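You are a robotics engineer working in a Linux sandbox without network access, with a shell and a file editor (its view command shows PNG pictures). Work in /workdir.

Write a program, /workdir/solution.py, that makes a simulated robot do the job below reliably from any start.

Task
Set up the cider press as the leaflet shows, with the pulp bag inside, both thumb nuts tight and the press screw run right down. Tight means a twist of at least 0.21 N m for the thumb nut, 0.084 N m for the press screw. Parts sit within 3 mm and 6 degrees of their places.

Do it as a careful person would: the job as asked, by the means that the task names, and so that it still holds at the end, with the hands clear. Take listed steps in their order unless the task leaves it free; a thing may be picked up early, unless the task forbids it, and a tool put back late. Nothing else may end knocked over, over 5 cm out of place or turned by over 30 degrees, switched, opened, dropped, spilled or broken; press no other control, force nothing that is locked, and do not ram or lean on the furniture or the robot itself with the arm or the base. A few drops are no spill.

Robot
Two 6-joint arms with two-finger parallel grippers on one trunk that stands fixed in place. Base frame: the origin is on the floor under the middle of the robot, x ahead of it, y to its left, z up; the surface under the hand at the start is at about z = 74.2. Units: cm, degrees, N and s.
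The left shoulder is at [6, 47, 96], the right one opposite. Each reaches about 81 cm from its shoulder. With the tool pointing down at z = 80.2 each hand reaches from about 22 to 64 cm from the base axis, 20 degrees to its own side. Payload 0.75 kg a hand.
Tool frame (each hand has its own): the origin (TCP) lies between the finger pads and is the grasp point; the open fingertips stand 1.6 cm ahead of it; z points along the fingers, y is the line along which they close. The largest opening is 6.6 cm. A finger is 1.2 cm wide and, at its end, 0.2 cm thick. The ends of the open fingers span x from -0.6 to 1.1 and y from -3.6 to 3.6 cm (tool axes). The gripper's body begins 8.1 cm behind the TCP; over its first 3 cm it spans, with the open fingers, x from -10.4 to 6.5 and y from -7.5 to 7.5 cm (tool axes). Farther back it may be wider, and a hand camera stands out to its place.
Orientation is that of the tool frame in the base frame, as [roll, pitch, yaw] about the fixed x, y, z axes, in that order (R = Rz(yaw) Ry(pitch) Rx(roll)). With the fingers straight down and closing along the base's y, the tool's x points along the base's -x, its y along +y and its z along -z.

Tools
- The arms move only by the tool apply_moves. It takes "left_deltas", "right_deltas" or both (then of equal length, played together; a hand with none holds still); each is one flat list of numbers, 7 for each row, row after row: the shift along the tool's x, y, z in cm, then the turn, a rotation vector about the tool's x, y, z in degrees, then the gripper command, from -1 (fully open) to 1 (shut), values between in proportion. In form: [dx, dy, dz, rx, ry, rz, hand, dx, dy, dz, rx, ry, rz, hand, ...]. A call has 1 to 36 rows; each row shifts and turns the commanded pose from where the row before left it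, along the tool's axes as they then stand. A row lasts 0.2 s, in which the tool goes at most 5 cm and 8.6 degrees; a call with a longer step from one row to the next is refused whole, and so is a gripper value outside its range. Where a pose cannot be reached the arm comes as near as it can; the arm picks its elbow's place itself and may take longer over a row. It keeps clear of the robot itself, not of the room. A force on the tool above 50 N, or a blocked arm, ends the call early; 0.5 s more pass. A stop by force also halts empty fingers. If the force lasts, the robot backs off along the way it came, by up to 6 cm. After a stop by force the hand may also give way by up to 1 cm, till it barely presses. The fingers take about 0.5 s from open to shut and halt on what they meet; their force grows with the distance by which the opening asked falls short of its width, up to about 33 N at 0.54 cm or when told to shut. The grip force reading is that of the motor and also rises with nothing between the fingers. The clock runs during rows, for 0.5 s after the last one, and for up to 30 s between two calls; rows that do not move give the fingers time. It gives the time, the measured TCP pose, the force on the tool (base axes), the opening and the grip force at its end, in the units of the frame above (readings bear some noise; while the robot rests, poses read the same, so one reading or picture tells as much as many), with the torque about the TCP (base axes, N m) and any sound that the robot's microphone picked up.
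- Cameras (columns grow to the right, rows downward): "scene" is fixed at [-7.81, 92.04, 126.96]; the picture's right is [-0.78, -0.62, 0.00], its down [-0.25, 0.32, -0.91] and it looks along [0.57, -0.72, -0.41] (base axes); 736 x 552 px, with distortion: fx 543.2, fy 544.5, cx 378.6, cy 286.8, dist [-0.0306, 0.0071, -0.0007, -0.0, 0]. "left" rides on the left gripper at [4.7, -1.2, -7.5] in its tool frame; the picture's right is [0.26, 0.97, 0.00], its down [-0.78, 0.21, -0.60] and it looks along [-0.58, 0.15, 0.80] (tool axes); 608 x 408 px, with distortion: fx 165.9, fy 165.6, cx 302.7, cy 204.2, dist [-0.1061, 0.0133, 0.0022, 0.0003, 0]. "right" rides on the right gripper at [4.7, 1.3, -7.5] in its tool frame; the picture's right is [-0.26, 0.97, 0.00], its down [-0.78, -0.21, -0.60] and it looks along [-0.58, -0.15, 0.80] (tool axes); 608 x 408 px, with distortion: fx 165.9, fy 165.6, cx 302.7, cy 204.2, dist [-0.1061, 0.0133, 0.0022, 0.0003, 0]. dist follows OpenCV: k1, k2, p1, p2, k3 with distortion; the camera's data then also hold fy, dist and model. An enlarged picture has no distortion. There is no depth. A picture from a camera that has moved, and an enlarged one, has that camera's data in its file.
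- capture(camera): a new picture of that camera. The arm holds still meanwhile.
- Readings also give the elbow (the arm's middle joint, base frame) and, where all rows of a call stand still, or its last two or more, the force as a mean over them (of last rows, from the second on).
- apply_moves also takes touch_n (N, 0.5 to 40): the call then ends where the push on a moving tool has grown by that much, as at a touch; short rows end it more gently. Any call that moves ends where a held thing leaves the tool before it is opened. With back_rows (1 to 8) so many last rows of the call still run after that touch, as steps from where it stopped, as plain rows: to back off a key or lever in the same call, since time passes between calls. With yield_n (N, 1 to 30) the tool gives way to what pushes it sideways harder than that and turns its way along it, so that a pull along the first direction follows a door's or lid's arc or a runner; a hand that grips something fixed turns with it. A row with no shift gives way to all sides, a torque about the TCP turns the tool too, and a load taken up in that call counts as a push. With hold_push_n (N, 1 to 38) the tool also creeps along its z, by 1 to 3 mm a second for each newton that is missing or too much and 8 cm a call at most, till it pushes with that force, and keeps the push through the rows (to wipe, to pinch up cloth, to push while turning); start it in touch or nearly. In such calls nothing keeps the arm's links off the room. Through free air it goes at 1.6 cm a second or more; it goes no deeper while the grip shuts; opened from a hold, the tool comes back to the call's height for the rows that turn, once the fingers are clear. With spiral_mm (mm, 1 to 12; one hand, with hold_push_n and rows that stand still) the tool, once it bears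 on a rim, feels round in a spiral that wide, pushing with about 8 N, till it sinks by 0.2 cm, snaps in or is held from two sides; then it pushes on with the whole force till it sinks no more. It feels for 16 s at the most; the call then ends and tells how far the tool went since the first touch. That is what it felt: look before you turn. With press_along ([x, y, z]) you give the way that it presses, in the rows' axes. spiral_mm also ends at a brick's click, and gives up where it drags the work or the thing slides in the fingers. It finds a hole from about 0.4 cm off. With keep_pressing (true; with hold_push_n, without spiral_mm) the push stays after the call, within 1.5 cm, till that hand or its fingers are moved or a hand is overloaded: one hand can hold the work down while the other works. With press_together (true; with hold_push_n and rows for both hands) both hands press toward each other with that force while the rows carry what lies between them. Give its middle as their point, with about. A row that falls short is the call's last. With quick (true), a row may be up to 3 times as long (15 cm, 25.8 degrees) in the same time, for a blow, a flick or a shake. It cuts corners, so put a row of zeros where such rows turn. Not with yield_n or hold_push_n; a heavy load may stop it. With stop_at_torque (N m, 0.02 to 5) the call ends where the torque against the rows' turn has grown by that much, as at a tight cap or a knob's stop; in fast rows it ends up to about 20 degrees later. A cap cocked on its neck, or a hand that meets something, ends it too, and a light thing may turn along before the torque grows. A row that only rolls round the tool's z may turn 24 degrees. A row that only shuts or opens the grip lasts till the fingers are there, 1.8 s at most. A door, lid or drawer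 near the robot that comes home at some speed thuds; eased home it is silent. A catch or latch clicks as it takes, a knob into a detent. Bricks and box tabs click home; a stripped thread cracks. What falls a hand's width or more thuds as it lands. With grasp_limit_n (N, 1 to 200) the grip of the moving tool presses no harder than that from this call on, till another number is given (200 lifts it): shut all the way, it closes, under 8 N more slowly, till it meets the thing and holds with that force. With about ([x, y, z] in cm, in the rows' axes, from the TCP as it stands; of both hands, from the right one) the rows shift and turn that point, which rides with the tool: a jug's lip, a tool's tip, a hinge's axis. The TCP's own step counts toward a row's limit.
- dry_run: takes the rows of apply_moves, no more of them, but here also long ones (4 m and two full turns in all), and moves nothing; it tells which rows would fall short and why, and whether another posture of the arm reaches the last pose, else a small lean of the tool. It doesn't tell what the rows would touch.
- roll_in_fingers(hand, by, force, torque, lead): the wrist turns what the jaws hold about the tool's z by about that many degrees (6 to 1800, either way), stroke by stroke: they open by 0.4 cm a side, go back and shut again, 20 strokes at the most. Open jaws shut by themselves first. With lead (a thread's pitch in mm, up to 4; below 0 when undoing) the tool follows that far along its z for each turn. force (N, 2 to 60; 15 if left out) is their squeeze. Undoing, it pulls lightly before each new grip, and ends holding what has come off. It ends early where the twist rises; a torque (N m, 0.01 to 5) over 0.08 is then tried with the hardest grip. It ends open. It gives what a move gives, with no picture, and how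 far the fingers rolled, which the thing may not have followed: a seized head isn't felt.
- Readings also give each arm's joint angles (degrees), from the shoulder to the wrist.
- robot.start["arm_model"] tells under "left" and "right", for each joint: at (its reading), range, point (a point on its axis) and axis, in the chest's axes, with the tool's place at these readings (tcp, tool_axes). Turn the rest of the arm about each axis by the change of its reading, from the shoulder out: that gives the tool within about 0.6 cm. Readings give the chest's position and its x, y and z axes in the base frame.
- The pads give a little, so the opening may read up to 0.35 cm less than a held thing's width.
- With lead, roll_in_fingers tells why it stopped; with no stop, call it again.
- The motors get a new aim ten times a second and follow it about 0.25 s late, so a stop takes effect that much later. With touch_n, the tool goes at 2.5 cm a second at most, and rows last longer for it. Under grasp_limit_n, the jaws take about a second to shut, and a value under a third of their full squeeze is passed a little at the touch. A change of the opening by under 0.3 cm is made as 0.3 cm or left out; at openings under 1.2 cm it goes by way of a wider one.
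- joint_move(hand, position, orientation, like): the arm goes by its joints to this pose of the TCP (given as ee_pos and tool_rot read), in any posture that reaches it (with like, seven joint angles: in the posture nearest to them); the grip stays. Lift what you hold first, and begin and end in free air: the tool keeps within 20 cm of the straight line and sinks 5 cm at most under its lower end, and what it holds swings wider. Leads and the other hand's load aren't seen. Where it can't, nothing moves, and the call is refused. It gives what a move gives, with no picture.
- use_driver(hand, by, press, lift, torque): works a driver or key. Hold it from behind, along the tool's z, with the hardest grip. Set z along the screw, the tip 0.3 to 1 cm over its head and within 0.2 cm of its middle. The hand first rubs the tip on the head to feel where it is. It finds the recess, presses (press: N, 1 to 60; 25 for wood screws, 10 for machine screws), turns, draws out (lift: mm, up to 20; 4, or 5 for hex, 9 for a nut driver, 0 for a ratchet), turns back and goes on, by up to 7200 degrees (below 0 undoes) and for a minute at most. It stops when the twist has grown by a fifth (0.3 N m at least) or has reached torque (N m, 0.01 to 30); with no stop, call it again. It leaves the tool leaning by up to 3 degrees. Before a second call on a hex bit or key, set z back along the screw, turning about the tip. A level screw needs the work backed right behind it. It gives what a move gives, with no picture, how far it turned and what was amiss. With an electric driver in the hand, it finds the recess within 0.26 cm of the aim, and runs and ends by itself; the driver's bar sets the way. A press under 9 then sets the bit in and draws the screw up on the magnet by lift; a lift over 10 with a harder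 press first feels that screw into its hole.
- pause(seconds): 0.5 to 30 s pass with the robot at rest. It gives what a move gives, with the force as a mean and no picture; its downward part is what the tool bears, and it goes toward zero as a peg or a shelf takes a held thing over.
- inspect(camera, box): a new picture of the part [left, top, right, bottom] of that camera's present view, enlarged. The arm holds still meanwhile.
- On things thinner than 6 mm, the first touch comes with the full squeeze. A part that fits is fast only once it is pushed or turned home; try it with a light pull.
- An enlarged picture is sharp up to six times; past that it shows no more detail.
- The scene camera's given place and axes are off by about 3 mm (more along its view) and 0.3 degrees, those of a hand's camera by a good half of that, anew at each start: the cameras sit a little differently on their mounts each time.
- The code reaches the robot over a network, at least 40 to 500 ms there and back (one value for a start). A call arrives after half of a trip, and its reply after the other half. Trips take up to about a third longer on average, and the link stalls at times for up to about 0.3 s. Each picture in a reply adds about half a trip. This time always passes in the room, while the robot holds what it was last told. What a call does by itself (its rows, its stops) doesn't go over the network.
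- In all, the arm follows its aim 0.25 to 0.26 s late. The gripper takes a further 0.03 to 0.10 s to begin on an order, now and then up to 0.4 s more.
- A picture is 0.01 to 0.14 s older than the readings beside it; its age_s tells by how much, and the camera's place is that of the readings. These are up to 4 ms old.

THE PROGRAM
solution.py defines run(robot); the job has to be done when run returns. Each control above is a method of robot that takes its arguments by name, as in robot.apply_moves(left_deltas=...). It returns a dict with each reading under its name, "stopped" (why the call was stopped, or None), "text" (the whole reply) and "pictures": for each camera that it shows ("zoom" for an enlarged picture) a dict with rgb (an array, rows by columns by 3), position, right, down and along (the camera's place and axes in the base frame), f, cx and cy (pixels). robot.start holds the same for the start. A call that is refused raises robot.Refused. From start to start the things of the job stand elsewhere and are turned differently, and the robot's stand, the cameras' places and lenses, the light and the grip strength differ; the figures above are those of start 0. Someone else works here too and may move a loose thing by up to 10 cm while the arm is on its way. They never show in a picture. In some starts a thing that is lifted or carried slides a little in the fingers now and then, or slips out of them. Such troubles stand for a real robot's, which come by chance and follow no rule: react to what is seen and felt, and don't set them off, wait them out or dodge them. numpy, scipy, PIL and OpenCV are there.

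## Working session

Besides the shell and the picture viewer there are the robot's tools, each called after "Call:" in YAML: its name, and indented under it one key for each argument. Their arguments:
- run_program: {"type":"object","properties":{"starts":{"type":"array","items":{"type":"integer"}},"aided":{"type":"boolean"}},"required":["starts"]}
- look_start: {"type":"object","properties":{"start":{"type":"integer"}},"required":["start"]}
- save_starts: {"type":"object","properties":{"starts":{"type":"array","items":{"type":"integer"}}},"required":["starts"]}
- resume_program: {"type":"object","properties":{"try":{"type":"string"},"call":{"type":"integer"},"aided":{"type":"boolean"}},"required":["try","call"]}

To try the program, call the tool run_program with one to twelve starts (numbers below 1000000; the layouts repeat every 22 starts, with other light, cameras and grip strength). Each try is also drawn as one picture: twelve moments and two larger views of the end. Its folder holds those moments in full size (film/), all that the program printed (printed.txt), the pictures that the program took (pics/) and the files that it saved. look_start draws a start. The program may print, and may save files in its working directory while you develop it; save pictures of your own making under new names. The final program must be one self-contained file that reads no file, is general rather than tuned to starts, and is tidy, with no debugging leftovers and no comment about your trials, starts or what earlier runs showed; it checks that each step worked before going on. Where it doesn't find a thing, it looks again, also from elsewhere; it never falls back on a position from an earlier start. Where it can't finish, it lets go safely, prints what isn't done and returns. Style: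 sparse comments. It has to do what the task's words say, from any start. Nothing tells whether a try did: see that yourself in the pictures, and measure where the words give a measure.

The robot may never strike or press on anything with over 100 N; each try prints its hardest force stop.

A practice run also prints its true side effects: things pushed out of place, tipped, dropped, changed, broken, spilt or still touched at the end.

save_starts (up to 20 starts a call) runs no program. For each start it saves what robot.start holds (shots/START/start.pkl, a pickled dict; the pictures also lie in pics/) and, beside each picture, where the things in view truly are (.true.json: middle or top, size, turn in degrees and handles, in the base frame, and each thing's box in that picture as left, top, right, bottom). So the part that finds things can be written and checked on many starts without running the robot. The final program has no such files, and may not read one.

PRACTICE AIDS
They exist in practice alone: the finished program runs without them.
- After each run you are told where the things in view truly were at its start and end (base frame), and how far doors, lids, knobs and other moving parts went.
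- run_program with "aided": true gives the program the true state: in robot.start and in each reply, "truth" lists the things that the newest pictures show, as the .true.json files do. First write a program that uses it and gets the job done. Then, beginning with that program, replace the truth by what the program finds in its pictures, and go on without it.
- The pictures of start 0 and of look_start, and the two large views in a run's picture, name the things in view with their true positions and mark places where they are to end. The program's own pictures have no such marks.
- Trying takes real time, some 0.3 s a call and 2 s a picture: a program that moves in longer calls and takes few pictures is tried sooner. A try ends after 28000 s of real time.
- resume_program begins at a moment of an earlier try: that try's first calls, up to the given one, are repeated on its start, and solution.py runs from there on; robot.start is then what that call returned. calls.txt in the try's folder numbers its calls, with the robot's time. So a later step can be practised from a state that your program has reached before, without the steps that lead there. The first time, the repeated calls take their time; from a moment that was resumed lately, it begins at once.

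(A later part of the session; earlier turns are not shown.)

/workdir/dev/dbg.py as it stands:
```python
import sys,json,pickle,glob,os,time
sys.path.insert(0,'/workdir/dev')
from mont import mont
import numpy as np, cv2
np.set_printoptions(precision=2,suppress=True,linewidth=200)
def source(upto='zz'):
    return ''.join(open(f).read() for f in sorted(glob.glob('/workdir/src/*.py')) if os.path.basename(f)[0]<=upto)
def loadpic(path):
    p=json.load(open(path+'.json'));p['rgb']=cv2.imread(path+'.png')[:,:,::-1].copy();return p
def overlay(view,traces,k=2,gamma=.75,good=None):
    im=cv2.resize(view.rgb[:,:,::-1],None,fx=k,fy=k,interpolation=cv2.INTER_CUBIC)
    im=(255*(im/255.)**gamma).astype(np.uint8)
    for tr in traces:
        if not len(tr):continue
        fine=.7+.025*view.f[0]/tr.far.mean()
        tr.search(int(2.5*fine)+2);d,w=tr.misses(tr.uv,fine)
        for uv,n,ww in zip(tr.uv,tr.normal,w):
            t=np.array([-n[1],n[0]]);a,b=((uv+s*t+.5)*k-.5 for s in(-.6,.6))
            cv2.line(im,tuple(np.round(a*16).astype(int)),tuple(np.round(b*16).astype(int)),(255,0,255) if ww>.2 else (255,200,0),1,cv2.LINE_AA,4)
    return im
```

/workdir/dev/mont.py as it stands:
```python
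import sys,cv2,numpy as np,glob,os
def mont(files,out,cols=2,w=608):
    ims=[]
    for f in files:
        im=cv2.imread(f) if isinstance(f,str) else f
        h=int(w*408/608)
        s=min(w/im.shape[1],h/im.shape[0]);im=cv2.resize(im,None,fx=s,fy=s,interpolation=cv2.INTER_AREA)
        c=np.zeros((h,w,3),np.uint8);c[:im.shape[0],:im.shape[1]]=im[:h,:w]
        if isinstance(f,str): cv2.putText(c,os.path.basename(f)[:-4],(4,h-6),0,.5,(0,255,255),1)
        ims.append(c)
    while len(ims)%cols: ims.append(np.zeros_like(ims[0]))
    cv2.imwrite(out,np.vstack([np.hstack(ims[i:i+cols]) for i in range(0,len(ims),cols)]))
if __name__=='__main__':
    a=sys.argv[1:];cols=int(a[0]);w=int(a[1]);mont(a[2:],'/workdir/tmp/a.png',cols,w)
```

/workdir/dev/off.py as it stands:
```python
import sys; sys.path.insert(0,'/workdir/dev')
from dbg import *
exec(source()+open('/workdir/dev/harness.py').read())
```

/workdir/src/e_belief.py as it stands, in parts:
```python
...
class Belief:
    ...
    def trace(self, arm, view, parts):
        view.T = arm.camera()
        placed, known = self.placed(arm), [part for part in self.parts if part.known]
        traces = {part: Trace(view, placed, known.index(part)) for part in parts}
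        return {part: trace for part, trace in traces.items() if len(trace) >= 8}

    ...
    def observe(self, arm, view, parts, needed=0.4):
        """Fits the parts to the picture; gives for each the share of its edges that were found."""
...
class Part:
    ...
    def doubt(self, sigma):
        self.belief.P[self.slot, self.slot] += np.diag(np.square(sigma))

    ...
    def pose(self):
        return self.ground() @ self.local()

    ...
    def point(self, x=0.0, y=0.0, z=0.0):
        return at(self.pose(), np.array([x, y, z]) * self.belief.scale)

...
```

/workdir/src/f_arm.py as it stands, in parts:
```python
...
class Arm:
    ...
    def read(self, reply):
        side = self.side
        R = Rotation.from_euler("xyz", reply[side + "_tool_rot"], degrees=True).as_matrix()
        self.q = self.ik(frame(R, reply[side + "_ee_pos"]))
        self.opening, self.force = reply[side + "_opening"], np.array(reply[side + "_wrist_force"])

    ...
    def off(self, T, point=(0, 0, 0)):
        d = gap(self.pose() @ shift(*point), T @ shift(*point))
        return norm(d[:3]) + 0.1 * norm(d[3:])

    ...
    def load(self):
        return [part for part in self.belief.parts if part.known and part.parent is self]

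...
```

Call:
run_program:
  starts: [0,2,5,9]
  aided: true

```text
start 0: the program ran to its end; ended at 109 s after 63 calls; force stops 0; side effects: none; picture: runs/010_start0/film.png
truly, at the start (base frame, cm): press base middle [60.3, 6.2, 83.4], turned -91.0 degrees; oak stave middle [37.2, -3.8, 80.8], turned -89.0 degrees; oak stave middle [37.3, -9.1, 80.8], turned -89.0 degrees; oak stave middle [37.4, -14.3, 80.8], turned -89.0 degrees; oak stave middle [37.5, -19.6, 80.8], turned -89.0 degrees; oak stave middle [37.7, -24.9, 80.8], turned -89.0 degrees; oak stave middle [44.7, -3.6, 80.8], turned -89.0 degrees; oak stave middle [44.8, -8.9, 80.8], turned -89.0 degrees; oak stave middle [44.9, -14.2, 80.8], turned -89.0 degrees; oak stave middle [45.1, -19.4, 80.8], turned -89.0 degrees; oak stave middle [45.2, -24.7, 80.8], turned -89.0 degrees; top hoop middle [60.3, 52.0, 75.1], turned 32.0 degrees; pulp bag middle [66.6, 29.7, 80.0], turned -49.0 degrees; pressing plate middle [50.4, 32.7, 75.6], turned 7.0 degrees; crossbeam middle [41.3, 33.7, 75.1], turned -88.0 degrees; thumb nut middle [42.4, 10.6, 74.9], turned 137.0 degrees
truly, at the end (base frame, cm): press base middle [60.3, 6.2, 83.4], turned -91.0 degrees; oak stave middle [37.2, -3.8, 80.8], turned -89.0 degrees; oak stave middle [37.3, -9.1, 80.8], turned -89.0 degrees; oak stave middle [37.4, -14.3, 80.8], turned -89.0 degrees; oak stave middle [37.5, -19.6, 80.8], turned -89.0 degrees; oak stave middle [37.7, -24.9, 80.8], turned -89.0 degrees; oak stave middle [44.7, -3.6, 80.8], turned -89.0 degrees; oak stave middle [44.8, -8.9, 80.8], turned -89.0 degrees; oak stave middle [44.9, -14.2, 80.8], turned -89.0 degrees; oak stave middle [45.1, -19.4, 80.8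], turned -89.0 degrees; oak stave middle [45.2, -24.7, 80.8], turned -89.0 degrees; top hoop middle [60.3, 52.0, 75.1], turned 32.0 degrees; pulp bag middle [66.6, 29.7, 80.0], turned -49.0 degrees; pressing plate middle [50.4, 32.7, 75.6], turned 7.0 degrees; crossbeam middle [41.3, 33.7, 75.1], turned -88.0 degrees; thumb nut middle [42.4, 10.6, 74.9], turned 137.0 degrees
TROUBLE the hoop is not to be found

start 2: the program ran to its end; ended at 155 s after 83 calls; force stops 0; side effects: none; picture: runs/010_start2/film.png
truly, at the start (base frame, cm): press base middle [51.8, 10.3, 83.3], turned -10.0 degrees; oak stave middle [24.3, -15.6, 80.7], turned -78.0 degrees; oak stave middle [25.4, -20.9, 80.7], turned -78.0 degrees; oak stave middle [26.5, -26.1, 80.7], turned -78.0 degrees; oak stave middle [27.6, -31.3, 80.7], turned -78.0 degrees; oak stave middle [28.7, -36.6, 80.7], turned -78.0 degrees; oak stave middle [31.8, -14.1, 80.7], turned -78.0 degrees; oak stave middle [32.9, -19.3, 80.7], turned -78.0 degrees; oak stave middle [34.0, -24.5, 80.7], turned -78.0 degrees; oak stave middle [35.1, -29.8, 80.7], turned -78.0 degrees; oak stave middle [36.2, -35.0, 80.7], turned -78.0 degrees; top hoop middle [26.8, 56.7, 74.9], turned 154.0 degrees; pulp bag middle [38.7, 36.7, 79.9], turned 176.0 degrees; pressing plate middle [46.5, 57.5, 75.3], turned 9.0 degrees; crossbeam middle [22.9, 23.2, 74.9], turned -76.0 degrees; thumb nut middle [31.3, -1.0, 74.7], turned 18.0 degrees
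truly, at the end (base frame, cm): press base middle [51.8, 10.3, 83.3], turned -10.0 degrees; oak stave middle [24.3, -15.6, 80.7], turned -78.0 degrees; oak stave middle [25.4, -20.9, 80.7], turned -78.0 degrees; oak stave middle [26.5, -26.1, 80.7], turned -78.0 degrees; oak stave middle [27.6, -31.3, 80.7], turned -78.0 degrees; oak stave middle [28.7, -36.6, 80.7], turned -78.0 degrees; oak stave middle [31.8, -14.1, 80.7], turned -78.0 degrees; oak stave middle [32.9, -19.3, 80.7], turned -78.0 degrees; oak stave middle [34.0, -24.5, 80.7], turned -78.0 degrees; oak stave middle [35.1, -29.8, 80.7], turned -78.0 degrees; oak stave middle [36.2, -35.0, 80.7], turned -78.0 degrees; top hoop middle [26.8, 56.7, 74.9], turned 154.0 degrees; pulp bag middle [38.7, 36.7, 79.9], turned 176.0 degrees; pressing plate middle [46.5, 57.5, 75.3], turned 9.0 degrees; crossbeam middle [22.9, 23.2, 74.9], turned -76.0 degrees; thumb nut middle [31.3, -1.0, 74.7], turned 18.0 degrees

start 5: the program ran to its end; ended at 164 s after 83 calls; force stops 0; side effects: none; picture: runs/010_start5/film.png
truly, at the start (base frame, cm): press base middle [42.0, 2.3, 83.1], turned -95.0 degrees; oak stave middle [26.6, -23.2, 80.4], turned -77.0 degrees; oak stave middle [27.9, -28.6, 80.4], turned -77.0 degrees; oak stave middle [29.1, -34.0, 80.4], turned -77.0 degrees; oak stave middle [30.4, -39.4, 80.4], turned -77.0 degrees; oak stave middle [31.6, -44.7, 80.4], turned -77.0 degrees; oak stave middle [34.3, -21.4, 80.4], turned -77.0 degrees; oak stave middle [35.6, -26.8, 80.4], turned -77.0 degrees; oak stave middle [36.8, -32.2, 80.4], turned -77.0 degrees; oak stave middle [38.1, -37.6, 80.4], turned -77.0 degrees; oak stave middle [39.3, -43.0, 80.4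], turned -77.0 degrees; top hoop middle [44.8, 45.0, 74.4], turned -153.0 degrees; pulp bag middle [54.1, 25.0, 79.6], turned -54.0 degrees; pressing plate middle [39.8, 23.9, 74.9], turned -113.0 degrees; crossbeam middle [28.0, 36.8, 74.4], turned 92.0 degrees; thumb nut middle [27.8, 9.9, 74.2], turned -16.0 degrees
truly, at the end (base frame, cm): press base middle [42.0, 2.3, 83.1], turned -95.0 degrees; oak stave middle [26.6, -23.2, 80.4], turned -77.0 degrees; oak stave middle [27.9, -28.6, 80.4], turned -77.0 degrees; oak stave middle [29.1, -34.0, 80.4], turned -77.0 degrees; oak stave middle [30.4, -39.4, 80.4], turned -77.0 degrees; oak stave middle [31.6, -44.7, 80.4], turned -77.0 degrees; oak stave middle [34.3, -21.4, 80.4], turned -77.0 degrees; oak stave middle [35.6, -26.8, 80.4], turned -77.0 degrees; oak stave middle [36.8, -32.2, 80.4], turned -77.0 degrees; oak stave middle [38.1, -37.6, 80.4], turned -77.0 degrees; oak stave middle [39.3, -43.0, 80.4], turned -77.0 degrees; top hoop middle [44.8, 45.0, 74.4], turned -153.0 degrees; pulp bag middle [54.1, 25.0, 79.6], turned -54.0 degrees; pressing plate middle [39.8, 23.9, 74.9], turned -113.0 degrees; crossbeam middle [28.0, 36.8, 74.4], turned 92.0 degrees; thumb nut middle [27.8, 9.9, 74.2], turned -16.0 degrees

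start 9: the program ran to its end; ended at 172 s after 88 calls; force stops 0; side effects: none; picture: runs/010_start9/film.png
truly, at the start (base frame, cm): press base middle [49.8, -1.4, 82.5], turned 92.0 degrees; oak stave middle [36.9, -26.0, 79.9], turned -100.0 degrees; oak stave middle [35.9, -31.2, 79.9], turned -100.0 degrees; oak stave middle [35.0, -36.4, 79.9], turned -100.0 degrees; oak stave middle [34.0, -41.6, 79.9], turned -100.0 degrees; oak stave middle [33.1, -46.8, 79.9], turned -100.0 degrees; oak stave middle [44.3, -27.4, 79.9], turned -100.0 degrees; oak stave middle [43.3, -32.6, 79.9], turned -100.0 degrees; oak stave middle [42.4, -37.8, 79.9], turned -100.0 degrees; oak stave middle [41.5, -43.0, 79.9], turned -100.0 degrees; oak stave middle [40.5, -48.2, 79.9], turned -100.0 degrees; top hoop middle [56.1, 41.1, 74.2], turned 13.0 degrees; pulp bag middle [55.5, 21.8, 79.1], turned -63.0 degrees; pressing plate middle [43.1, 24.7, 74.6], turned 96.0 degrees; crossbeam middle [29.9, 30.6, 74.2], turned -104.0 degrees; thumb nut middle [43.7, 15.3, 74.0], turned -44.0 degrees
truly, at the end (base frame, cm): press base middle [49.8, -1.4, 82.5], turned 92.0 degrees; oak stave middle [36.9, -26.0, 79.9], turned -100.0 degrees; oak stave middle [35.9, -31.2, 79.9], turned -100.0 degrees; oak stave middle [35.0, -36.4, 79.9], turned -100.0 degrees; oak stave middle [34.0, -41.6, 79.9], turned -100.0 degrees; oak stave middle [33.1, -46.8, 79.9], turned -100.0 degrees; oak stave middle [44.3, -27.4, 79.9], turned -100.0 degrees; oak stave middle [43.3, -32.6, 79.9], turned -100.0 degrees; oak stave middle [42.4, -37.8, 79.9], turned -100.0 degrees; oak stave middle [41.5, -43.0, 79.9], turned -100.0 degrees; oak stave middle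 [40.5, -48.2, 79.9], turned -100.0 degrees; top hoop middle [56.1, 41.1, 74.2], turned 13.0 degrees; pulp bag middle [55.5, 21.8, 79.1], turned -63.0 degrees; pressing plate middle [43.1, 24.7, 74.6], turned 96.0 degrees; crossbeam middle [29.9, 30.6, 74.2], turned -104.0 degrees; thumb nut middle [43.7, 15.3, 74.0], turned -44.0 degrees
```

```bash
cd /workdir; for s in 0 2 5 9; do echo == $s; grep -E "CAL|candidate|confirm|TROUBLE|!" runs/010_start$s/log.txt | cut -c1-170; done
```

```text
== 0
#34 t63 CAL [-0.82  0.59 -0.06  5.34  1.74  1.15] [ 1.43  0.58 -0.18 -1.23 -2.98 -0.61] 73.71667718626497 0.9731364192048346
#51 t86 candidate beam 1.708324670791626
#53 t90 confirm beam [40.61 34.71 73.8 ] 0.9656862745098039 0.8057734966278076
#53 t90 candidate plate 1.7947330474853516
#55 t94 confirm plate [49.38 33.83 73.78] 0.9519650655021834 0.8930280804634094
#55 t94 candidate hoop 1.0705019235610962
#57 t97 confirm hoop [59.31 53.2  73.72] 0.39590443686006827 0.5118674039840698
#57 t97 candidate hoop 0.701210618019104
#59 t101 confirm hoop [ 63.23 -16.1   73.78] 0.10416666666666667 0.050807345658540726
#59 t101 candidate hoop 0.6522826552391052
#61 t106 confirm hoop [ 37.23 -56.44  73.78] 0.10139860139860139 0.346934050321579
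#61 t106 candidate hoop 0.6387737393379211
#63 t109 confirm hoop [ 68.56 -58.44  73.78] 0.14760147601476015 0.5797854065895081
#63 t109 TROUBLE the hoop is not to be found
== 2
#34 t63 CAL [ 0.19 -0.17  0.34  1.16 -1.89  0.84] [-0.57 -0.3   0.04  3.44 -3.83  2.02] 73.82256041265448 0.9844341050286965
#51 t86 candidate beam 1.5716302394866943
#53 t90 confirm beam [23.53 23.53 73.89] 0.9456521739130435 0.7281562685966492
#53 t90 candidate plate 1.7926161289215088
#55 t95 confirm plate [46.24 57.74 73.89] 0.9 0.9515960812568665
#55 t95 candidate hoop 1.7197295427322388
#57 t99 confirm hoop [27.23 56.96 73.72] 0.9368770764119602 0.9182403683662415
#57 t99 candidate bag 1.1800153255462646
#59 t103 confirm bag [39.3  37.11 73.75] 0.5887850467289719 0.6115702986717224
#59 t103 candidate nut 1.63720703125
#61 t108 confirm nut [32.3  -0.65 73.74] 0.8883248730964467 0.8082522749900818
#61 t108 candidate nut 1.5767052173614502
#63 t111 confirm nut [33.47  9.13 73.74] 0.9128205128205128 0.8554791212081909
#64 t118 candidate rack 1.2883661985397339
#66 t121 confirm rack [ 31.11 -24.99  73.78] 0.8561643835616438 0.2810848355293274
#66 t121 candidate screw 1.5504553318023682
#68 t126 confirm screw [ 56.74 -21.13  75.08] 0.5977011494252874 0.5504359006881714
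#68 t126 candidate holder 1.0454165935516357
#70 t129 confirm holder [ 51.39 -16.45  73.78] 0.6433566433566433 0.25723013281822205
== 5
#34 t65 CAL [ 0.69 -0.26 -0.07 -2.35  2.23  4.58] [-0.06  0.13  0.09 -0.04  2.33 -1.78] 73.31545424536812 1.0169331248427524
#51 t90 candidate beam 1.6381115913391113
#53 t94 confirm beam [27.09 36.65 73.38] 0.9803921568627451 0.7459799647331238
#53 t94 candidate plate 1.7938587665557861
#55 t98 confirm plate [38.47 24.18 73.4 ] 0.9572649572649573 0.9448584914207458
#55 t98 candidate hoop 1.57525634765625
#57 t102 confirm hoop [43.9  44.8  73.34] 0.9533333333333334 0.7202843427658081
#57 t102 candidate bag 1.094351887702942
#59 t106 confirm bag [53.27 24.92 73.34] 0.5247524752475248 0.5460389852523804
#59 t106 candidate nut 1.5007307529449463
#61 t112 confirm nut [27.12  9.78 73.26] 0.9261083743842364 0.45868274569511414
#62 t116 candidate nut 1.2699867486953735
#64 t120 confirm nut [24.23 -6.   73.25] 0.8380952380952381 0.5588414669036865
#64 t120 candidate rack 1.1749038696289062
#66 t126 confirm rack [ 31.78 -33.23  73.27] 0.819047619047619 0.5126941204071045
#66 t126 candidate screw 1.2786304950714111
#68 t131 confirm screw [ 37.94 -21.16  74.59] 0.5165876777251185 0.5772842168807983
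#68 t131 candidate holder 1.221388339996338
#70 t134 confirm holder [ 49.91 -26.15  73.29] 0.580110497237569 0.34508052468299866
== 9
#34 t60 CAL [ 1.95 -0.63  0.29 -4.67  2.16  3.83] [-0.84 -0.69  0.81  3.47 -0.62 -1.14] 73.40405403324814 0.9687247570762076
#51 t82 candidate beam 1.6411532163619995
#53 t86 confirm beam [29.05 30.56 73.42] 0.9852941176470589 0.7576387524604797
#53 t86 candidate plate 1.774924874305725
#55 t90 confirm plate [41.98 25.17 73.42] 0.9700854700854701 0.9058913588523865
#55 t90 candidate hoop 1.1469875574111938
#57 t93 confirm hoop [55.15 41.15 73.4 ] 0.9866666666666667 0.5425609350204468
#57 t93 candidate bag 1.0830074548721313
#59 t97 confirm bag [36.34 59.   73.41] 0.037383177570093455 0.35749155282974243
#59 t97 candidate bag 1.0729824304580688
#61 t101 confirm bag [54.14 21.52 73.41] 0.46703296703296704 0.4915619194507599
#61 t101 candidate nut 1.6290507316589355
#63 t107 confirm nut [43.33 15.37 73.41] 0.9109947643979057 0.5837957859039307
#63 t107 candidate nut 1.594070315361023
#65 t113 confirm nut [32.61 -6.63 73.4 ] 0.9166666666666666 0.7275846600532532
#66 t120 candidate rack 1.1291526556015015
#68 t122 confirm rack [ 41.35 -36.32  73.41] 0.22857142857142856 0.4343675673007965
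#68 t122 candidate rack 1.116721510887146
#70 t124 confirm rack [ 37.82 -36.59  73.38] 0.7943262411347518 0.5268539190292358
#70 t124 candidate screw 1.1412973403930664
#72 t129 confirm screw [ 63.56 -14.54  74.9 ] 0.5069767441860465 0.6237505078315735
#72 t129 candidate holder 1.1464191675186157
#74 t132 confirm holder [ 54.48 -30.4   73.35] 0.5343915343915344 0.35629597306251526
#76 t142   ! apply_moves right hand out of reach, approached as far as the arm can: row 24 (row 24: joint 2 at its end (1 is at the shoulder); short by 2.1 cm and 0.0 deg
#79 t154   ! apply_moves right hand out of reach, approached as far as the arm can: row 10 (row 10: joint 2 at its end (1 is at the shoulder); short by 1.2 cm and 0.0 deg
```

```bash
cd /workdir; ls runs/010_start0/ob | tail -12 | tr '\n' ' '; ls runs/010_start2/ob/*.jpg | tail -10 | xargs -n1 basename | tr '\n' ' '; python3 dev/mont.py 3 608 runs/010_start0/ob/0057*.jpg runs/010_start2/ob/0059*.jpg runs/010_start2/ob/0066*.jpg runs/010_start2/ob/0068*.jpg runs/010_start2/ob/0070*.jpg  runs/010_start5/ob/0068*.jpg runs/010_start5/ob/0070*.jpg runs/010_start9/ob/0072*.jpg runs/010_start9/ob/0074*.jpg
```

```text
0053_044.jpg 0053_044.pkl 0055_045.jpg 0055_045.pkl 0057_046.jpg 0057_046.pkl 0059_047.jpg 0059_047.pkl 0061_048.jpg 0061_048.pkl 0063_049.jpg 0063_049.pkl 0063_040.jpg 0066_041.jpg 0068_042.jpg 0070_043.jpg 0073_044.jpg 0075_045.jpg 0077_046.jpg 0079_047.jpg 0081_048.jpg 0083_049.jpg 
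```

View /workdir/tmp/a.png

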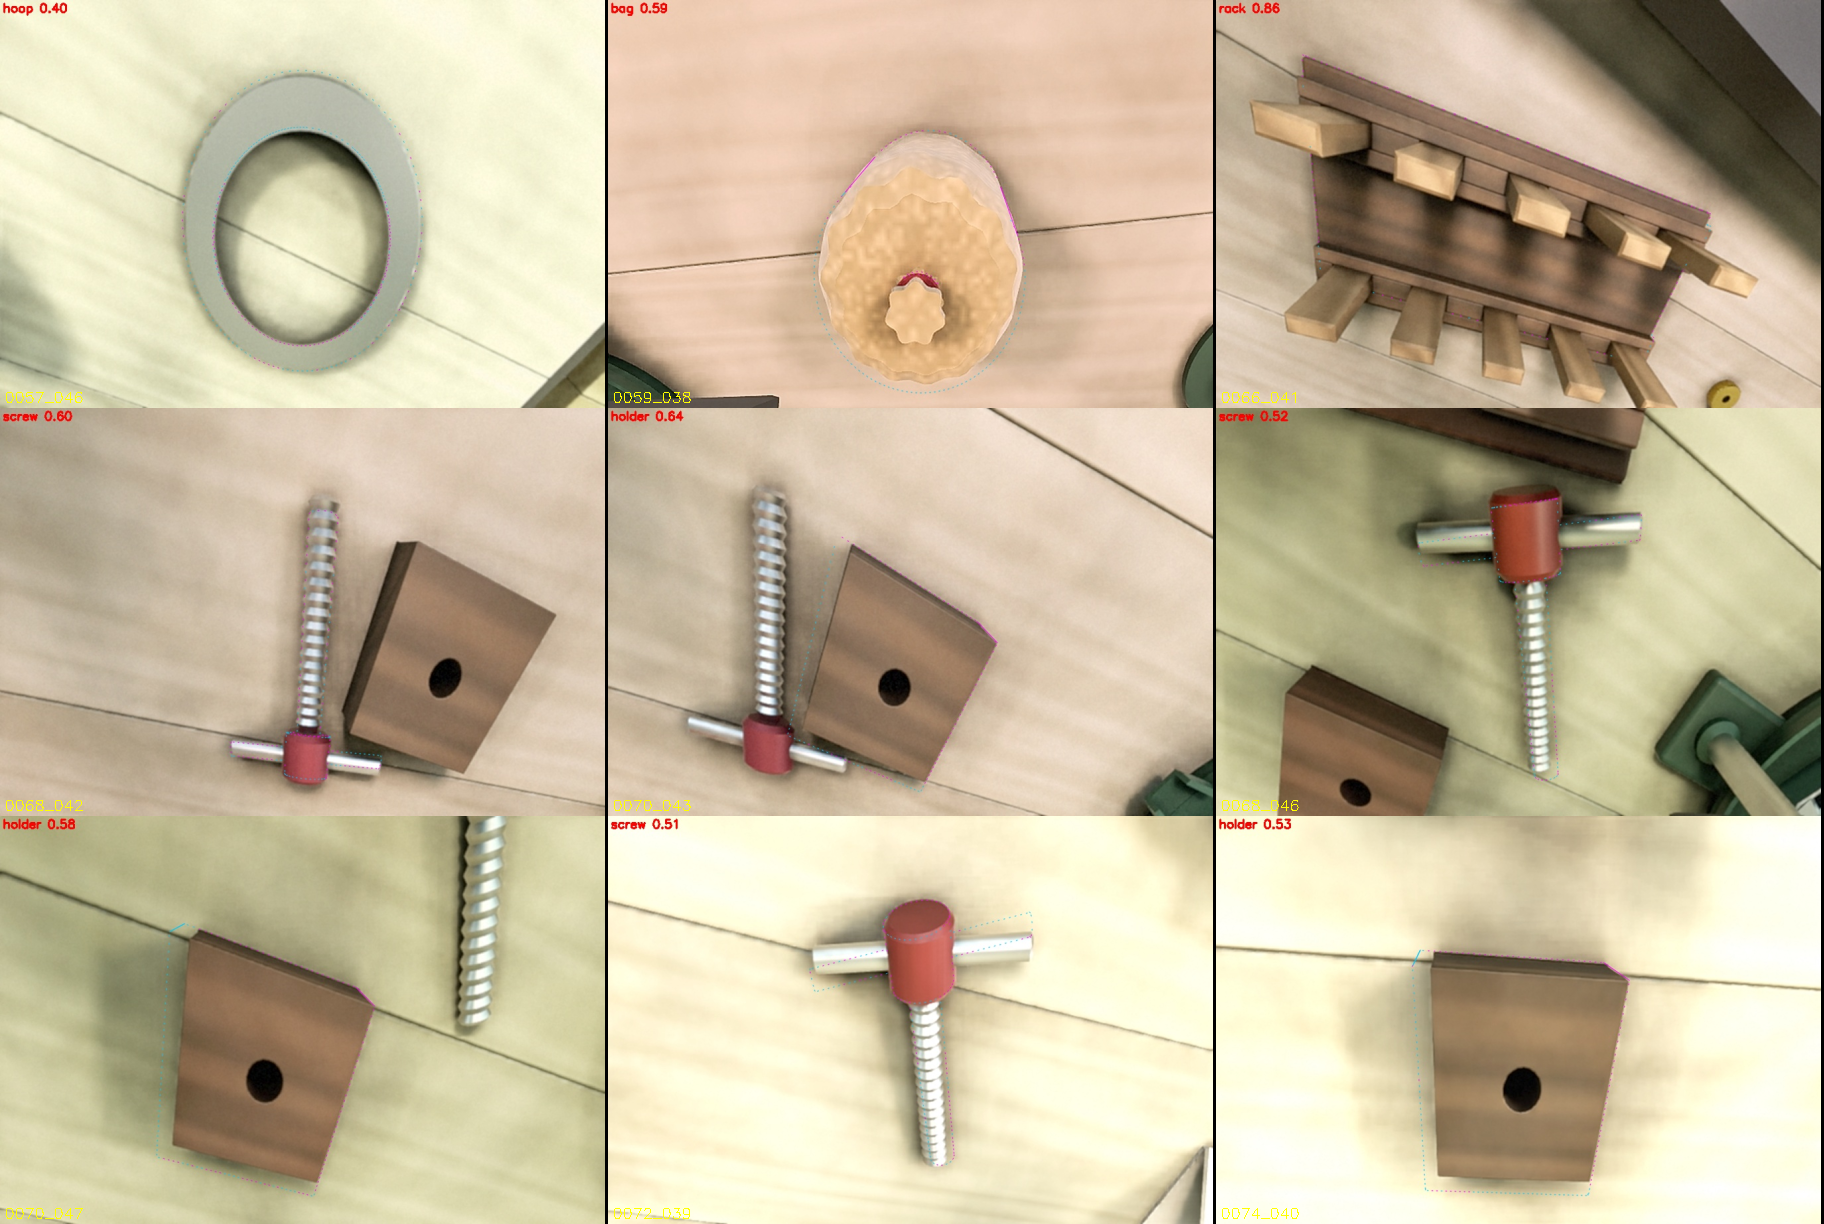

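```bash
cd /workdir; python3 - <<'E'
import json,numpy as np
for s in range(12):
    seen={}
    for c in ['scene','left','right']:
        for t in json.load(open(f'shots/{s}/pics/000_{c}.true.json'))['things']: seen[t['name']]=t
    print(s,*['%s %s'%(k[:9],np.round(v['size'],2).tolist()) for k,v in sorted(seen.items())], seen['press base']['foot_top_z'])
E
grep -E "ob 4[3-6]|ob 2[0-9]|ob 1[0-9] " runs/010_start0/log.txt | cut -c1-120 | tail -22; cat dev/basefit.py
```

```text
0 crossbeam [25.4, 2.8, 1.8] oak stave [2.4, 0.9, 11.3] press bas [25.4, 19.6, 18.3] pressing  [8.9, 8.9, 2.6] pulp bag [8.4, 8.4, 11.6] thumb nut [2.8, 2.8, 1.3] top hoop [12.6, 12.6, 1.8] [74.2, 92.5]
1 crossbeam [25.0, 2.8, 1.8] oak stave [2.4, 0.9, 11.1] press bas [25.0, 19.3, 18.0] pressing  [8.8, 8.8, 2.6] pulp bag [8.3, 8.3, 11.4] thumb nut [2.8, 2.8, 1.3] top hoop [12.4, 12.4, 1.8] [73.4, 91.4]
2 crossbeam [25.8, 2.9, 1.8] oak stave [2.5, 1.0, 11.5] press bas [25.8, 19.9, 18.5] pressing  [9.1, 9.1, 2.7] pulp bag [8.5, 8.5, 11.7] thumb nut [2.9, 2.9, 1.3] top hoop [12.8, 12.8, 1.8] [74.0, 92.5]
3 crossbeam [26.9, 3.0, 1.9] oak stave [2.6, 1.0, 12.0] press bas [26.9, 20.7, 19.3] pressing  [9.5, 9.5, 2.8] pulp bag [8.9, 8.9, 12.3] thumb nut [3.0, 3.0, 1.4] top hoop [13.3, 13.3, 1.9] [74.9, 94.2]
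4 crossbeam [27.6, 3.1, 1.9] oak stave [2.7, 1.0, 12.3] press bas [27.6, 21.3, 19.8] pressing  [9.7, 9.7, 2.9] pulp bag [9.1, 9.1, 12.6] thumb nut [3.1, 3.1, 1.4] top hoop [13.7, 13.7, 1.9] [74.8, 94.7]
5 crossbeam [26.6, 3.0, 1.9] oak stave [2.6, 1.0, 11.8] press bas [26.6, 20.5, 19.1] pressing  [9.4, 9.4, 2.8] pulp bag [8.8, 8.8, 12.1] thumb nut [3.0, 3.0, 1.4] top hoop [13.2, 13.2, 1.9] [73.5, 92.6]
6 crossbeam [25.2, 2.8, 1.8] oak stave [2.4, 0.9, 11.2] press bas [25.2, 19.4, 18.1] pressing  [8.9, 8.9, 2.6] pulp bag [8.3, 8.3, 11.5] thumb nut [2.8, 2.8, 1.3] top hoop [12.5, 12.5, 1.8] [73.6, 91.7]
7 crossbeam [25.2, 2.8, 1.8] oak stave [2.4, 0.9, 11.2] press bas [25.2, 19.4, 18.1] pressing  [8.9, 8.9, 2.6] pulp bag [8.3, 8.3, 11.5] thumb nut [2.8, 2.8, 1.3] top hoop [12.5, 12.5, 1.8] [73.8, 92.0]
8 crossbeam [27.6, 3.1, 1.9] oak stave [2.7, 1.0, 12.3] press bas [27.6, 21.3, 19.9] pressing  [9.7, 9.7, 2.9] pulp bag [9.1, 9.1, 12.6] thumb nut [3.1, 3.1, 1.4] top hoop [13.7, 13.7, 1.9] [74.1, 94.0]
9 crossbeam [25.5, 2.8, 1.8] oak stave [2.5, 0.9, 11.3] press bas [25.5, 19.6, 18.3] pressing  [9.0, 9.0, 2.6] pulp bag [8.4, 8.4, 11.6] thumb nut [2.8, 2.8, 1.3] top hoop [12.7, 12.7, 1.8] [73.3, 91.6]
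10 crossbeam [27.6, 3.1, 1.9] oak stave [2.7, 1.0, 12.2] press bas [27.6, 21.2, 19.8] pressing  [9.7, 9.7, 2.9] pulp bag [9.1, 9.1, 12.6] thumb nut [3.1, 3.1, 1.4] top hoop [13.7, 13.7, 1.9] [73.5, 93.3]
11 crossbeam [26.2, 2.9, 1.8] oak stave [2.5, 1.0, 11.6] press bas [26.2, 20.2, 18.8] pressing  [9.2, 9.2, 2.7] pulp bag [8.6, 8.6, 11.9] thumb nut [2.9, 2.9, 1.4] top hoop [13.0, 13.0, 1.8] [74.1, 92.9]
#3 t5   ob 12 l f165 base 0.37 [0. 0. 0. 0. 0. 0.]
#3 t5   ob 13 l f165 base 0.51 [ 1.01 -1.17 -2.02 -6.37  4.99 -3.46]
#3 t5   ob 14 l f165 base 0.49 [  1.22  -1.04  -1.92  -4.74   3.29 -13.66]
#3 t5   ob 15 l f165 base 0.50 [ 1.16 -1.15 -2.17 -5.93  5.73  8.26]
#5 t9   ob 16 l f422 base 0.92 [ 0.76  0.86  0.72 -0.27 -1.21  0.23]
#7 t12   ob 17 l f345 base 0.94 [-0.14  0.05  0.16 -0.06  0.06 -0.05]
#9 t15   ob 18 l f313 base 0.91 [ 0.02 -0.13  0.04 -0.1  -0.17 -0.05]
#11 t18   ob 19 l f338 base 0.89 [-0.06 -0.06 -0.26  0.05  0.26 -0.16]
#13 t22   ob 20 l f308 base 0.92 [-0.04  0.01  0.05 -0.07  0.03 -0.01]
#15 t25   ob 21 l f320 base 0.91 [-0.07  0.04  0.13 -0.04 -0.06  0.01]
#17 t29   ob 22 l f356 base 0.95 [-0.02  0.    0.11  0.03  0.01  0.02]
#17 t29   ob 23 l f422 base 0.91 [-0.01  0.12  0.03  0.05 -0.01  0.12]
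#17 t29   ob 24 l f345 base 0.94 [-0.05 -0.03  0.03 -0.05  0.04 -0.06]
#17 t29   ob 25 l f313 base 0.91 [ 0.06 -0.14  0.06 -0.09 -0.11  0.02]
#17 t29   ob 26 l f338 base 0.89 [-0.07 -0.07 -0.21  0.07  0.23 -0.16]
#17 t29   ob 27 l f308 base 0.93 [ 0.04 -0.   -0.06 -0.    0.02 -0.  ]
#17 t29   ob 28 l f320 base 0.92 [-0.06  0.06  0.06  0.02 -0.04  0.01]
#17 t29   ob 29 l f356 base 0.94 [-0.    0.    0.09  0.04  0.    0.02]
#33 t59   ob 43 r f352 base 0.93 [ 0.    0.07  0.08  0.04 -0.03  0.03]
#53 t90   ob 44 l f420 beam 0.97 [ 0.09 -0.09  0.18  0.07 -0.24 -1.31]
#55 t94   ob 45 l f440 plate 0.95 [-0.37 -0.02  0.13 -0.56 -0.86  0.07]
#57 t97   ob 46 l f356 hoop 0.40 [-0.12 -0.07 -0.35 -0.    0.43 -0.03]
from dbg import *
exec(source('c'))
def fingers(opening):
    pts=np.array([(-.6,-.1,1.7),(1.0,-.1,1.7),(-.6,.35,1.7),(1.0,.35,1.7),(3,0,-4.6),(3,2.1,-4.6),(3,0,-5.6),(3,2.4,-5.6),(-3,.2,-5.5),(-3,2.6,-5.5),(2.1,.3,-8),(2.1,2.8,-8),(-2,.3,-8),(-2,2.8,-8)])+[0,opening/2,0]
    return [Hull(pts*[1,s,1],UNKNOWN,traced=False) for s in(1,-1)]+[block(3,7.5,-11,-7.95,UNKNOWN,traced=False)]
D0=dict(ro=6.41,ri=4.55,zr=4.73,pr=5.2,pw=1.3,pt=.52,ch=.25,rim=9.3,zrim=4.0,rp=11.2,pr0=.72,zs=15.88,sr=.41,zt=18.72,ex=13.0,ey=2.2,ez=1.5,rl=8.0,sx=1.3,sy=11.0)
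def base(D):
    g=type('g',(),D)
    pk=[frame(rz(18+36*k+90),g.pr*bearing(18+36*k)) for k in range(10)]
    inner=lambda m,z0,z1,tr:Prism(circle(g.ri,10)[:,:2],z0,z1,m,traced=tr)
    mouth=[Hull([(a*(g.pw+e),b*(g.pt+e),z) for a in(-1,1) for b in(-1,1) for e,z in((0,g.zr-g.ch),(g.ch*1.2,g.zr+g.ch*.2))],SHINY,T=T,traced=False) for T in pk]
    top=Prism(circle(g.ro,10)[:,:2],g.zr-g.ch,g.zr,SHINY,holes=[inner(DARK,g.zr-1,g.zr+1,False)]+[Hull([(a*(g.pw+e),b*(g.pt+e),z) for a in(-1,1) for b in(-1,1) for e,z in((-.01,g.zr-g.ch-.01),(g.ch*1.1,g.zr+g.ch*.1))],SHINY,T=T,traced=False) for T in pk])
    top.lines=top.lines[:10]+Prism(circle(g.ri,10)[:,:2],0,g.zr,DARK).lines[:10]
    for T in pk: top.lines+=[at(T,l) for l in block(g.pw,g.pt,0,g.zr-g.ch,HOLE).lines[:4]]
    ring=Prism(circle(g.ro,10)[:,:2],2,g.zr-g.ch,DARK,holes=[inner(DARK,1,g.zr+1,False)],traced=False)
    S=[top,ring,Rod(g.rim,g.zrim-.1,g.zrim,DARK,holes=[Rod(g.rim-.25,0,9,DARK,traced=False)]),Rod(g.rim-.2,1.9,g.zrim-.1,DARK,holes=[Rod(g.rim-.4,2.3,9,DARK,traced=False)],traced=False),Rod(g.rl,0,2,DARK,traced=False),block(g.ex,g.ey,0,g.ez,DARK)]
    S[2].outline=(lambda r,z:lambda eye:[np.r_[circle(r,96,z),circle(r,96,z)[:1]]])(g.rim,g.zrim)
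    S.append(block(g.sx,(-g.sy,-9.0),2.1,3.8,UNKNOWN,traced=False))
    for sx in(-1,1):
        S+=[Rod(g.pr0,2.4,g.zs,STEEL,T=shift(sx*g.rp)),Rod(g.sr,g.zs,g.zt,STEEL,T=shift(sx*g.rp)),Rod(1.1,g.ez,2.4,DARK,T=shift(sx*g.rp),traced=False)]
    return S
def toolpose(r,h):return frame(Rotation.from_euler('xyz',r[h+'_tool_rot'],degrees=True).as_matrix(),r[h+'_ee_pos'])
MOUNT={}
def fitcam(v,solids,T,s,mount,op,sched=((6,3),(4,1.5),(3,.8))):
    for reach,sig in sched:
        tr=Trace(v,[(solids,T,s),(fingers(op),v.T@inv(mount),1)],0)
        if len(tr)<20:return None
        tr.search(reach);P=at(T,tr.p*s)
        for it in range(5):
            uv,Jp=v.slopes(P);d,w=tr.misses(uv,sig*(1.5 if it<2 else 1));g=np.einsum('ni,nij->nj',tr.normal,Jp)
            Jm=-np.c_[g,np.cross(P-v.T[:3,3],g)*RAD]
            H=Jm.T@(Jm*w[:,None])+np.eye(6)*.3
            v.T=nudge(v.T,np.linalg.solve(H,Jm.T@(w*d)))
    d,w=tr.misses(v.project(P),sig)
    return tr,d,w,H
def allpts(solids,local_eye,f,spacing,counts=None):
    out=[];cs=[];k=0
    for solid in [s for top in solids for s in (top,*top.holes) if s.traced]:
        for line in solid.outline(at(solid.back,local_eye)):
            line=at(solid.T,line);run=np.r_[0,np.cumsum(np.linalg.norm(np.diff(line,axis=0),axis=1))]
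            depth=max(np.linalg.norm(line-local_eye,axis=1).mean(),4)
            n=int(np.clip(run[-1]*f/depth/spacing,1,40 if len(line)==2 else 120)) if counts is None else counts[k]
            k+=1;cs.append(n);s=(np.arange(n)+.5)/n*run[-1]
            out.append(np.stack([np.interp(s,run,line[:,j]) for j in range(3)],1))
    return np.concatenate(out),cs
from scipy.spatial import cKDTree
def bundle(model,D,free,views,rounds=4,sig0=2.5,prior=.5,wz=None):
    """views: dict(v,T,s,occ(list of placed), pri(6 sigmas))"""
    D=dict(D)
    for rd in range(rounds):
        S=model(D);Sp=[model({**D,k:D[k]+.01}) for k in free]
        Hs=np.eye(len(free))/prior**2;bs=np.zeros(len(free));keep=[];good=[];rms=[]
        for e in views:
            v,T,s=e['v'],e['T'],e['s'];sig=max(.8,sig0*.6**rd)*(1 if v.f[0]>200 else .7)
            tr=Trace(v,[(S,T,s)]+(e['occ'](v) if 'occ' in e else []),0);tr.search(int(3*sig)+1)
            le=at(inv(T),v.T[:3,3])/s;A,cs=allpts(S,le,v.f[0],4.0);idx=cKDTree(A).query(tr.p)[1]
            P=at(T,tr.p*s);uv,Jp=v.slopes(P);d,w=tr.misses(uv,sig);g=np.einsum('ni,nij->nj',tr.normal,Jp)
            Jc=-np.c_[g,np.cross(P-v.T[:3,3],g)*RAD]
            Jd=np.stack([(((allpts(Q,le,v.f[0],4.,cs)[0]-A)[idx]*s/.01)@T[:3,:3].T*g).sum(1) for Q in Sp],1)
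            good.append((w>.25).mean());rms.append(np.sqrt((w*d*d).sum()/w.sum()))
            Hc=Jc.T@(Jc*w[:,None])+np.diag(e.get('pri',[.3]*6));B=Jc.T@(Jd*w[:,None]);bc=Jc.T@(w*d);Hi=np.linalg.inv(Hc)
            Hs+=Jd.T@(Jd*w[:,None])-B.T@Hi@B;bs+=Jd.T@(w*d)-B.T@Hi@bc;keep.append((Hi,B,bc))
        dx=np.linalg.solve(Hs,bs)
        for k,x in zip(free,dx):D[k]+=x
        for e,(Hi,B,bc) in zip(views,keep):e['v'].T=nudge(e['v'].T,Hi@(bc-B@dx))
        print(rd,'good %.2f rms %.2f'%(np.mean(good),np.mean(rms)),{k:round(float(D[k]),3) for k in free})
    return D
```

```bash
cd /workdir; grep -E "CAL|table|cal" runs/009_start0/log.txt | head -5 | cut -c1-200; cat > tmp/h1.py <<'E'
exec(open('/workdir/dev/off.py').read())
B,arm,view,parts,a,k=load('runs/010_start0/ob/0057_046.pkl')
p=parts[0];print(arm.q,arm.pose()[:3,3],np.sqrt(np.diag(B.P))[:38])
im0=dbg.overlay(view,B.trace(arm,view,parts).values(),2)
p.doubt([0,0,1,2,2,0])
B.observe(arm,view,parts);print(p.point(),p.pose()[:3,2],B.table)
im=dbg.overlay(view,B.trace(arm,view,parts).values(),2)
cv2.imwrite('tmp/a.png',np.hstack([im0[100:780,330:900],im[100:780,330:900]]))
E
python3 tmp/h1.py
```

```text
[ 8.86 32.58 68.35 -5.98 64.74  0.34] [60.29 54.44 92.27] [0.18 0.   0.15 0.23 0.32 0.15 0.23 0.3  0.05 0.08 0.12 0.15 0.19 0.2  0.06 0.06 0.13 0.1  0.1  0.2  0.12 0.29 0.38 0.17 0.21 0.31 0.05 0.08 0.12 0.15 0.2  0.2  0.06 0.06 0.13 0.11 0.11 0.2 ]
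#0 t0   ob 1 l f356 hoop 0.89 [-0.   -0.05 -0.82  0.08  0.44  0.01]
[59.24 53.18 72.97] [ 0.01 -0.    1.  ] 73.77683949800523
```

View /workdir/tmp/a.png

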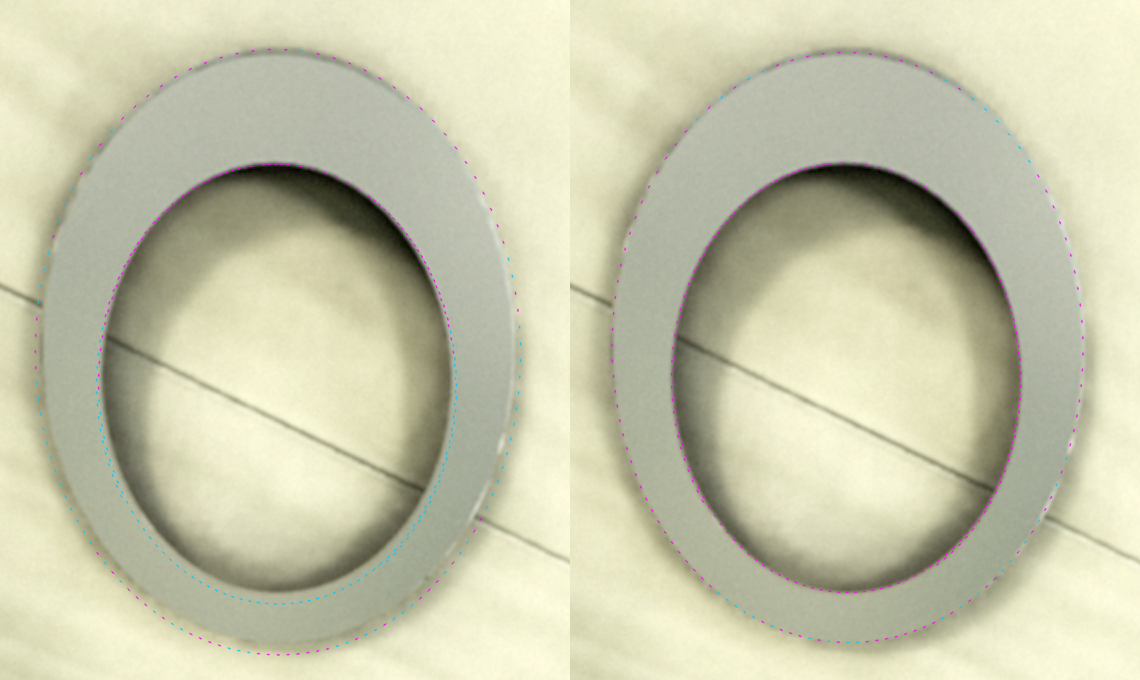

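```bash
cd /workdir; grep -E "^#5[2-7] " runs/010_start0/log.txt | cut -c1-230; grep -A14 -E "^#5[67] " runs/010_start0/replies.txt | grep -E "^#|left_ee|left_tool|age|time" | cut -c1-200; ls runs/010_start0/pics | tail -14 | tr '\n' ' '; cat runs/010_start0/pics/057*.json | head -c 600; tail -3 runs/009_start0/log.txt | cut -c1-200; grep -m3 -iE "off|err" runs/009_start0/printed.txt
```

```text
#52 t90 mv l 6 [40.65 35.98 99.42] err [-0.07 -0.14 -0.38] dq [ -0.21  18.23  -6.93  -2.38 -16.72  19.57] qerr [-0.26  0.54  0.04  0.05  0.12 -0.05] F [-2.  0. -1.] 
#53 t90   ob 44 l f420 beam 0.97 [ 0.09 -0.09  0.18  0.07 -0.24 -1.31]
#53 t90 confirm beam [40.61 34.71 73.8 ] 0.9656862745098039 0.8057734966278076
#53 t90 candidate plate 1.7947330474853516
#54 t94 mv l 7 [51.86 34.47 90.06] err [ 0.01 -0.03 -0.1 ] dq [  2.36  25.34 -15.35   0.05 -10.89  -0.37] qerr [-0.    0.16 -0.05 -0.08 -0.   -0.09] F [-3.  0.  0.] 
#55 t94   ob 45 l f440 plate 0.95 [-0.37 -0.02  0.13 -0.56 -0.86  0.07]
#55 t94 confirm plate [49.38 33.83 73.78] 0.9519650655021834 0.8930280804634094
#55 t94 candidate hoop 1.0705019235610962
#56 t97 mv l 9 [60.28 54.45 92.2 ] err [ 0.05 -0.12 -0.12] dq [ 23.22  11.8  -24.24  -0.04  11.8   -0.16] qerr [-0.    0.57 -0.84 -0.38  0.9   0.07] F [-4.  0. -1.] 
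#57 t97   ob 46 l f356 hoop 0.40 [-0.12 -0.07 -0.35 -0.    0.43 -0.03]
#57 t97 confirm hoop [59.31 53.2  73.72] 0.39590443686006827 0.5118674039840698
#57 t97 candidate hoop 0.701210618019104
#56 apply_moves real 94 cpu 11 rss 281 {'left_deltas': 9}
time: 97.2
left_ee_pos: [61.19, 53.72, 93.06]
left_tool_rot: [-173.9, 14.2, -168.8]
#57 inspect real 95 cpu 11 rss 281 {'camera': 'left', 'box': [198, 11, 410, 153]}
2.15 times; it has an f, cx and cy of its own
#58 apply_moves real 98 cpu 12 rss 281 {'right_deltas': 14}
time: 101.1
left_ee_pos: [61.2, 53.75, 93.08]
left_tool_rot: [-173.9, 14.2, -168.8]
063_left.json 063_left.png 066_zoom.json 066_zoom.png 068_zoom.json 068_zoom.png 071_zoom.json 071_zoom.png 073_zoom.json 073_zoom.png 076_zoom.json 076_zoom.png 078_zoom.json 078_zoom.png #57 t74 mv r 7 [ 45.18 -17.91 103.64] err [ 0.18  0.08 -0.36] dq [-14.78   4.64  -4.74  -5.48  -7.96 -14.  ] qerr [-0.13  0.69 -0.4   0.17  0.07 -0.21] F [-2. -2. -1.] 
#61 t78 mv r 9 [ 31.72 -36.17 104.16] err [-0.28 -0.17  0.16] dq [-16.06 -35.23  40.56   7.58   1.18 -16.5 ] qerr [-0.24 -1.15  0.75  0.22 -0.37 -0.36] F [2. 1. 1.] 
#65 t80 mv r 5 [ 25.95 -36.   108.18] err [-0.05 -0.    0.18] dq [ 4.69 -6.09 -2.48  1.82 13.88  4.63] qerr [-0.12 -0.45  0.01  0.2  -0.15  0.06] F [-1. -1. -2.] cat: 'runs/010_start0/pics/057*.json': No such file or directory
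```

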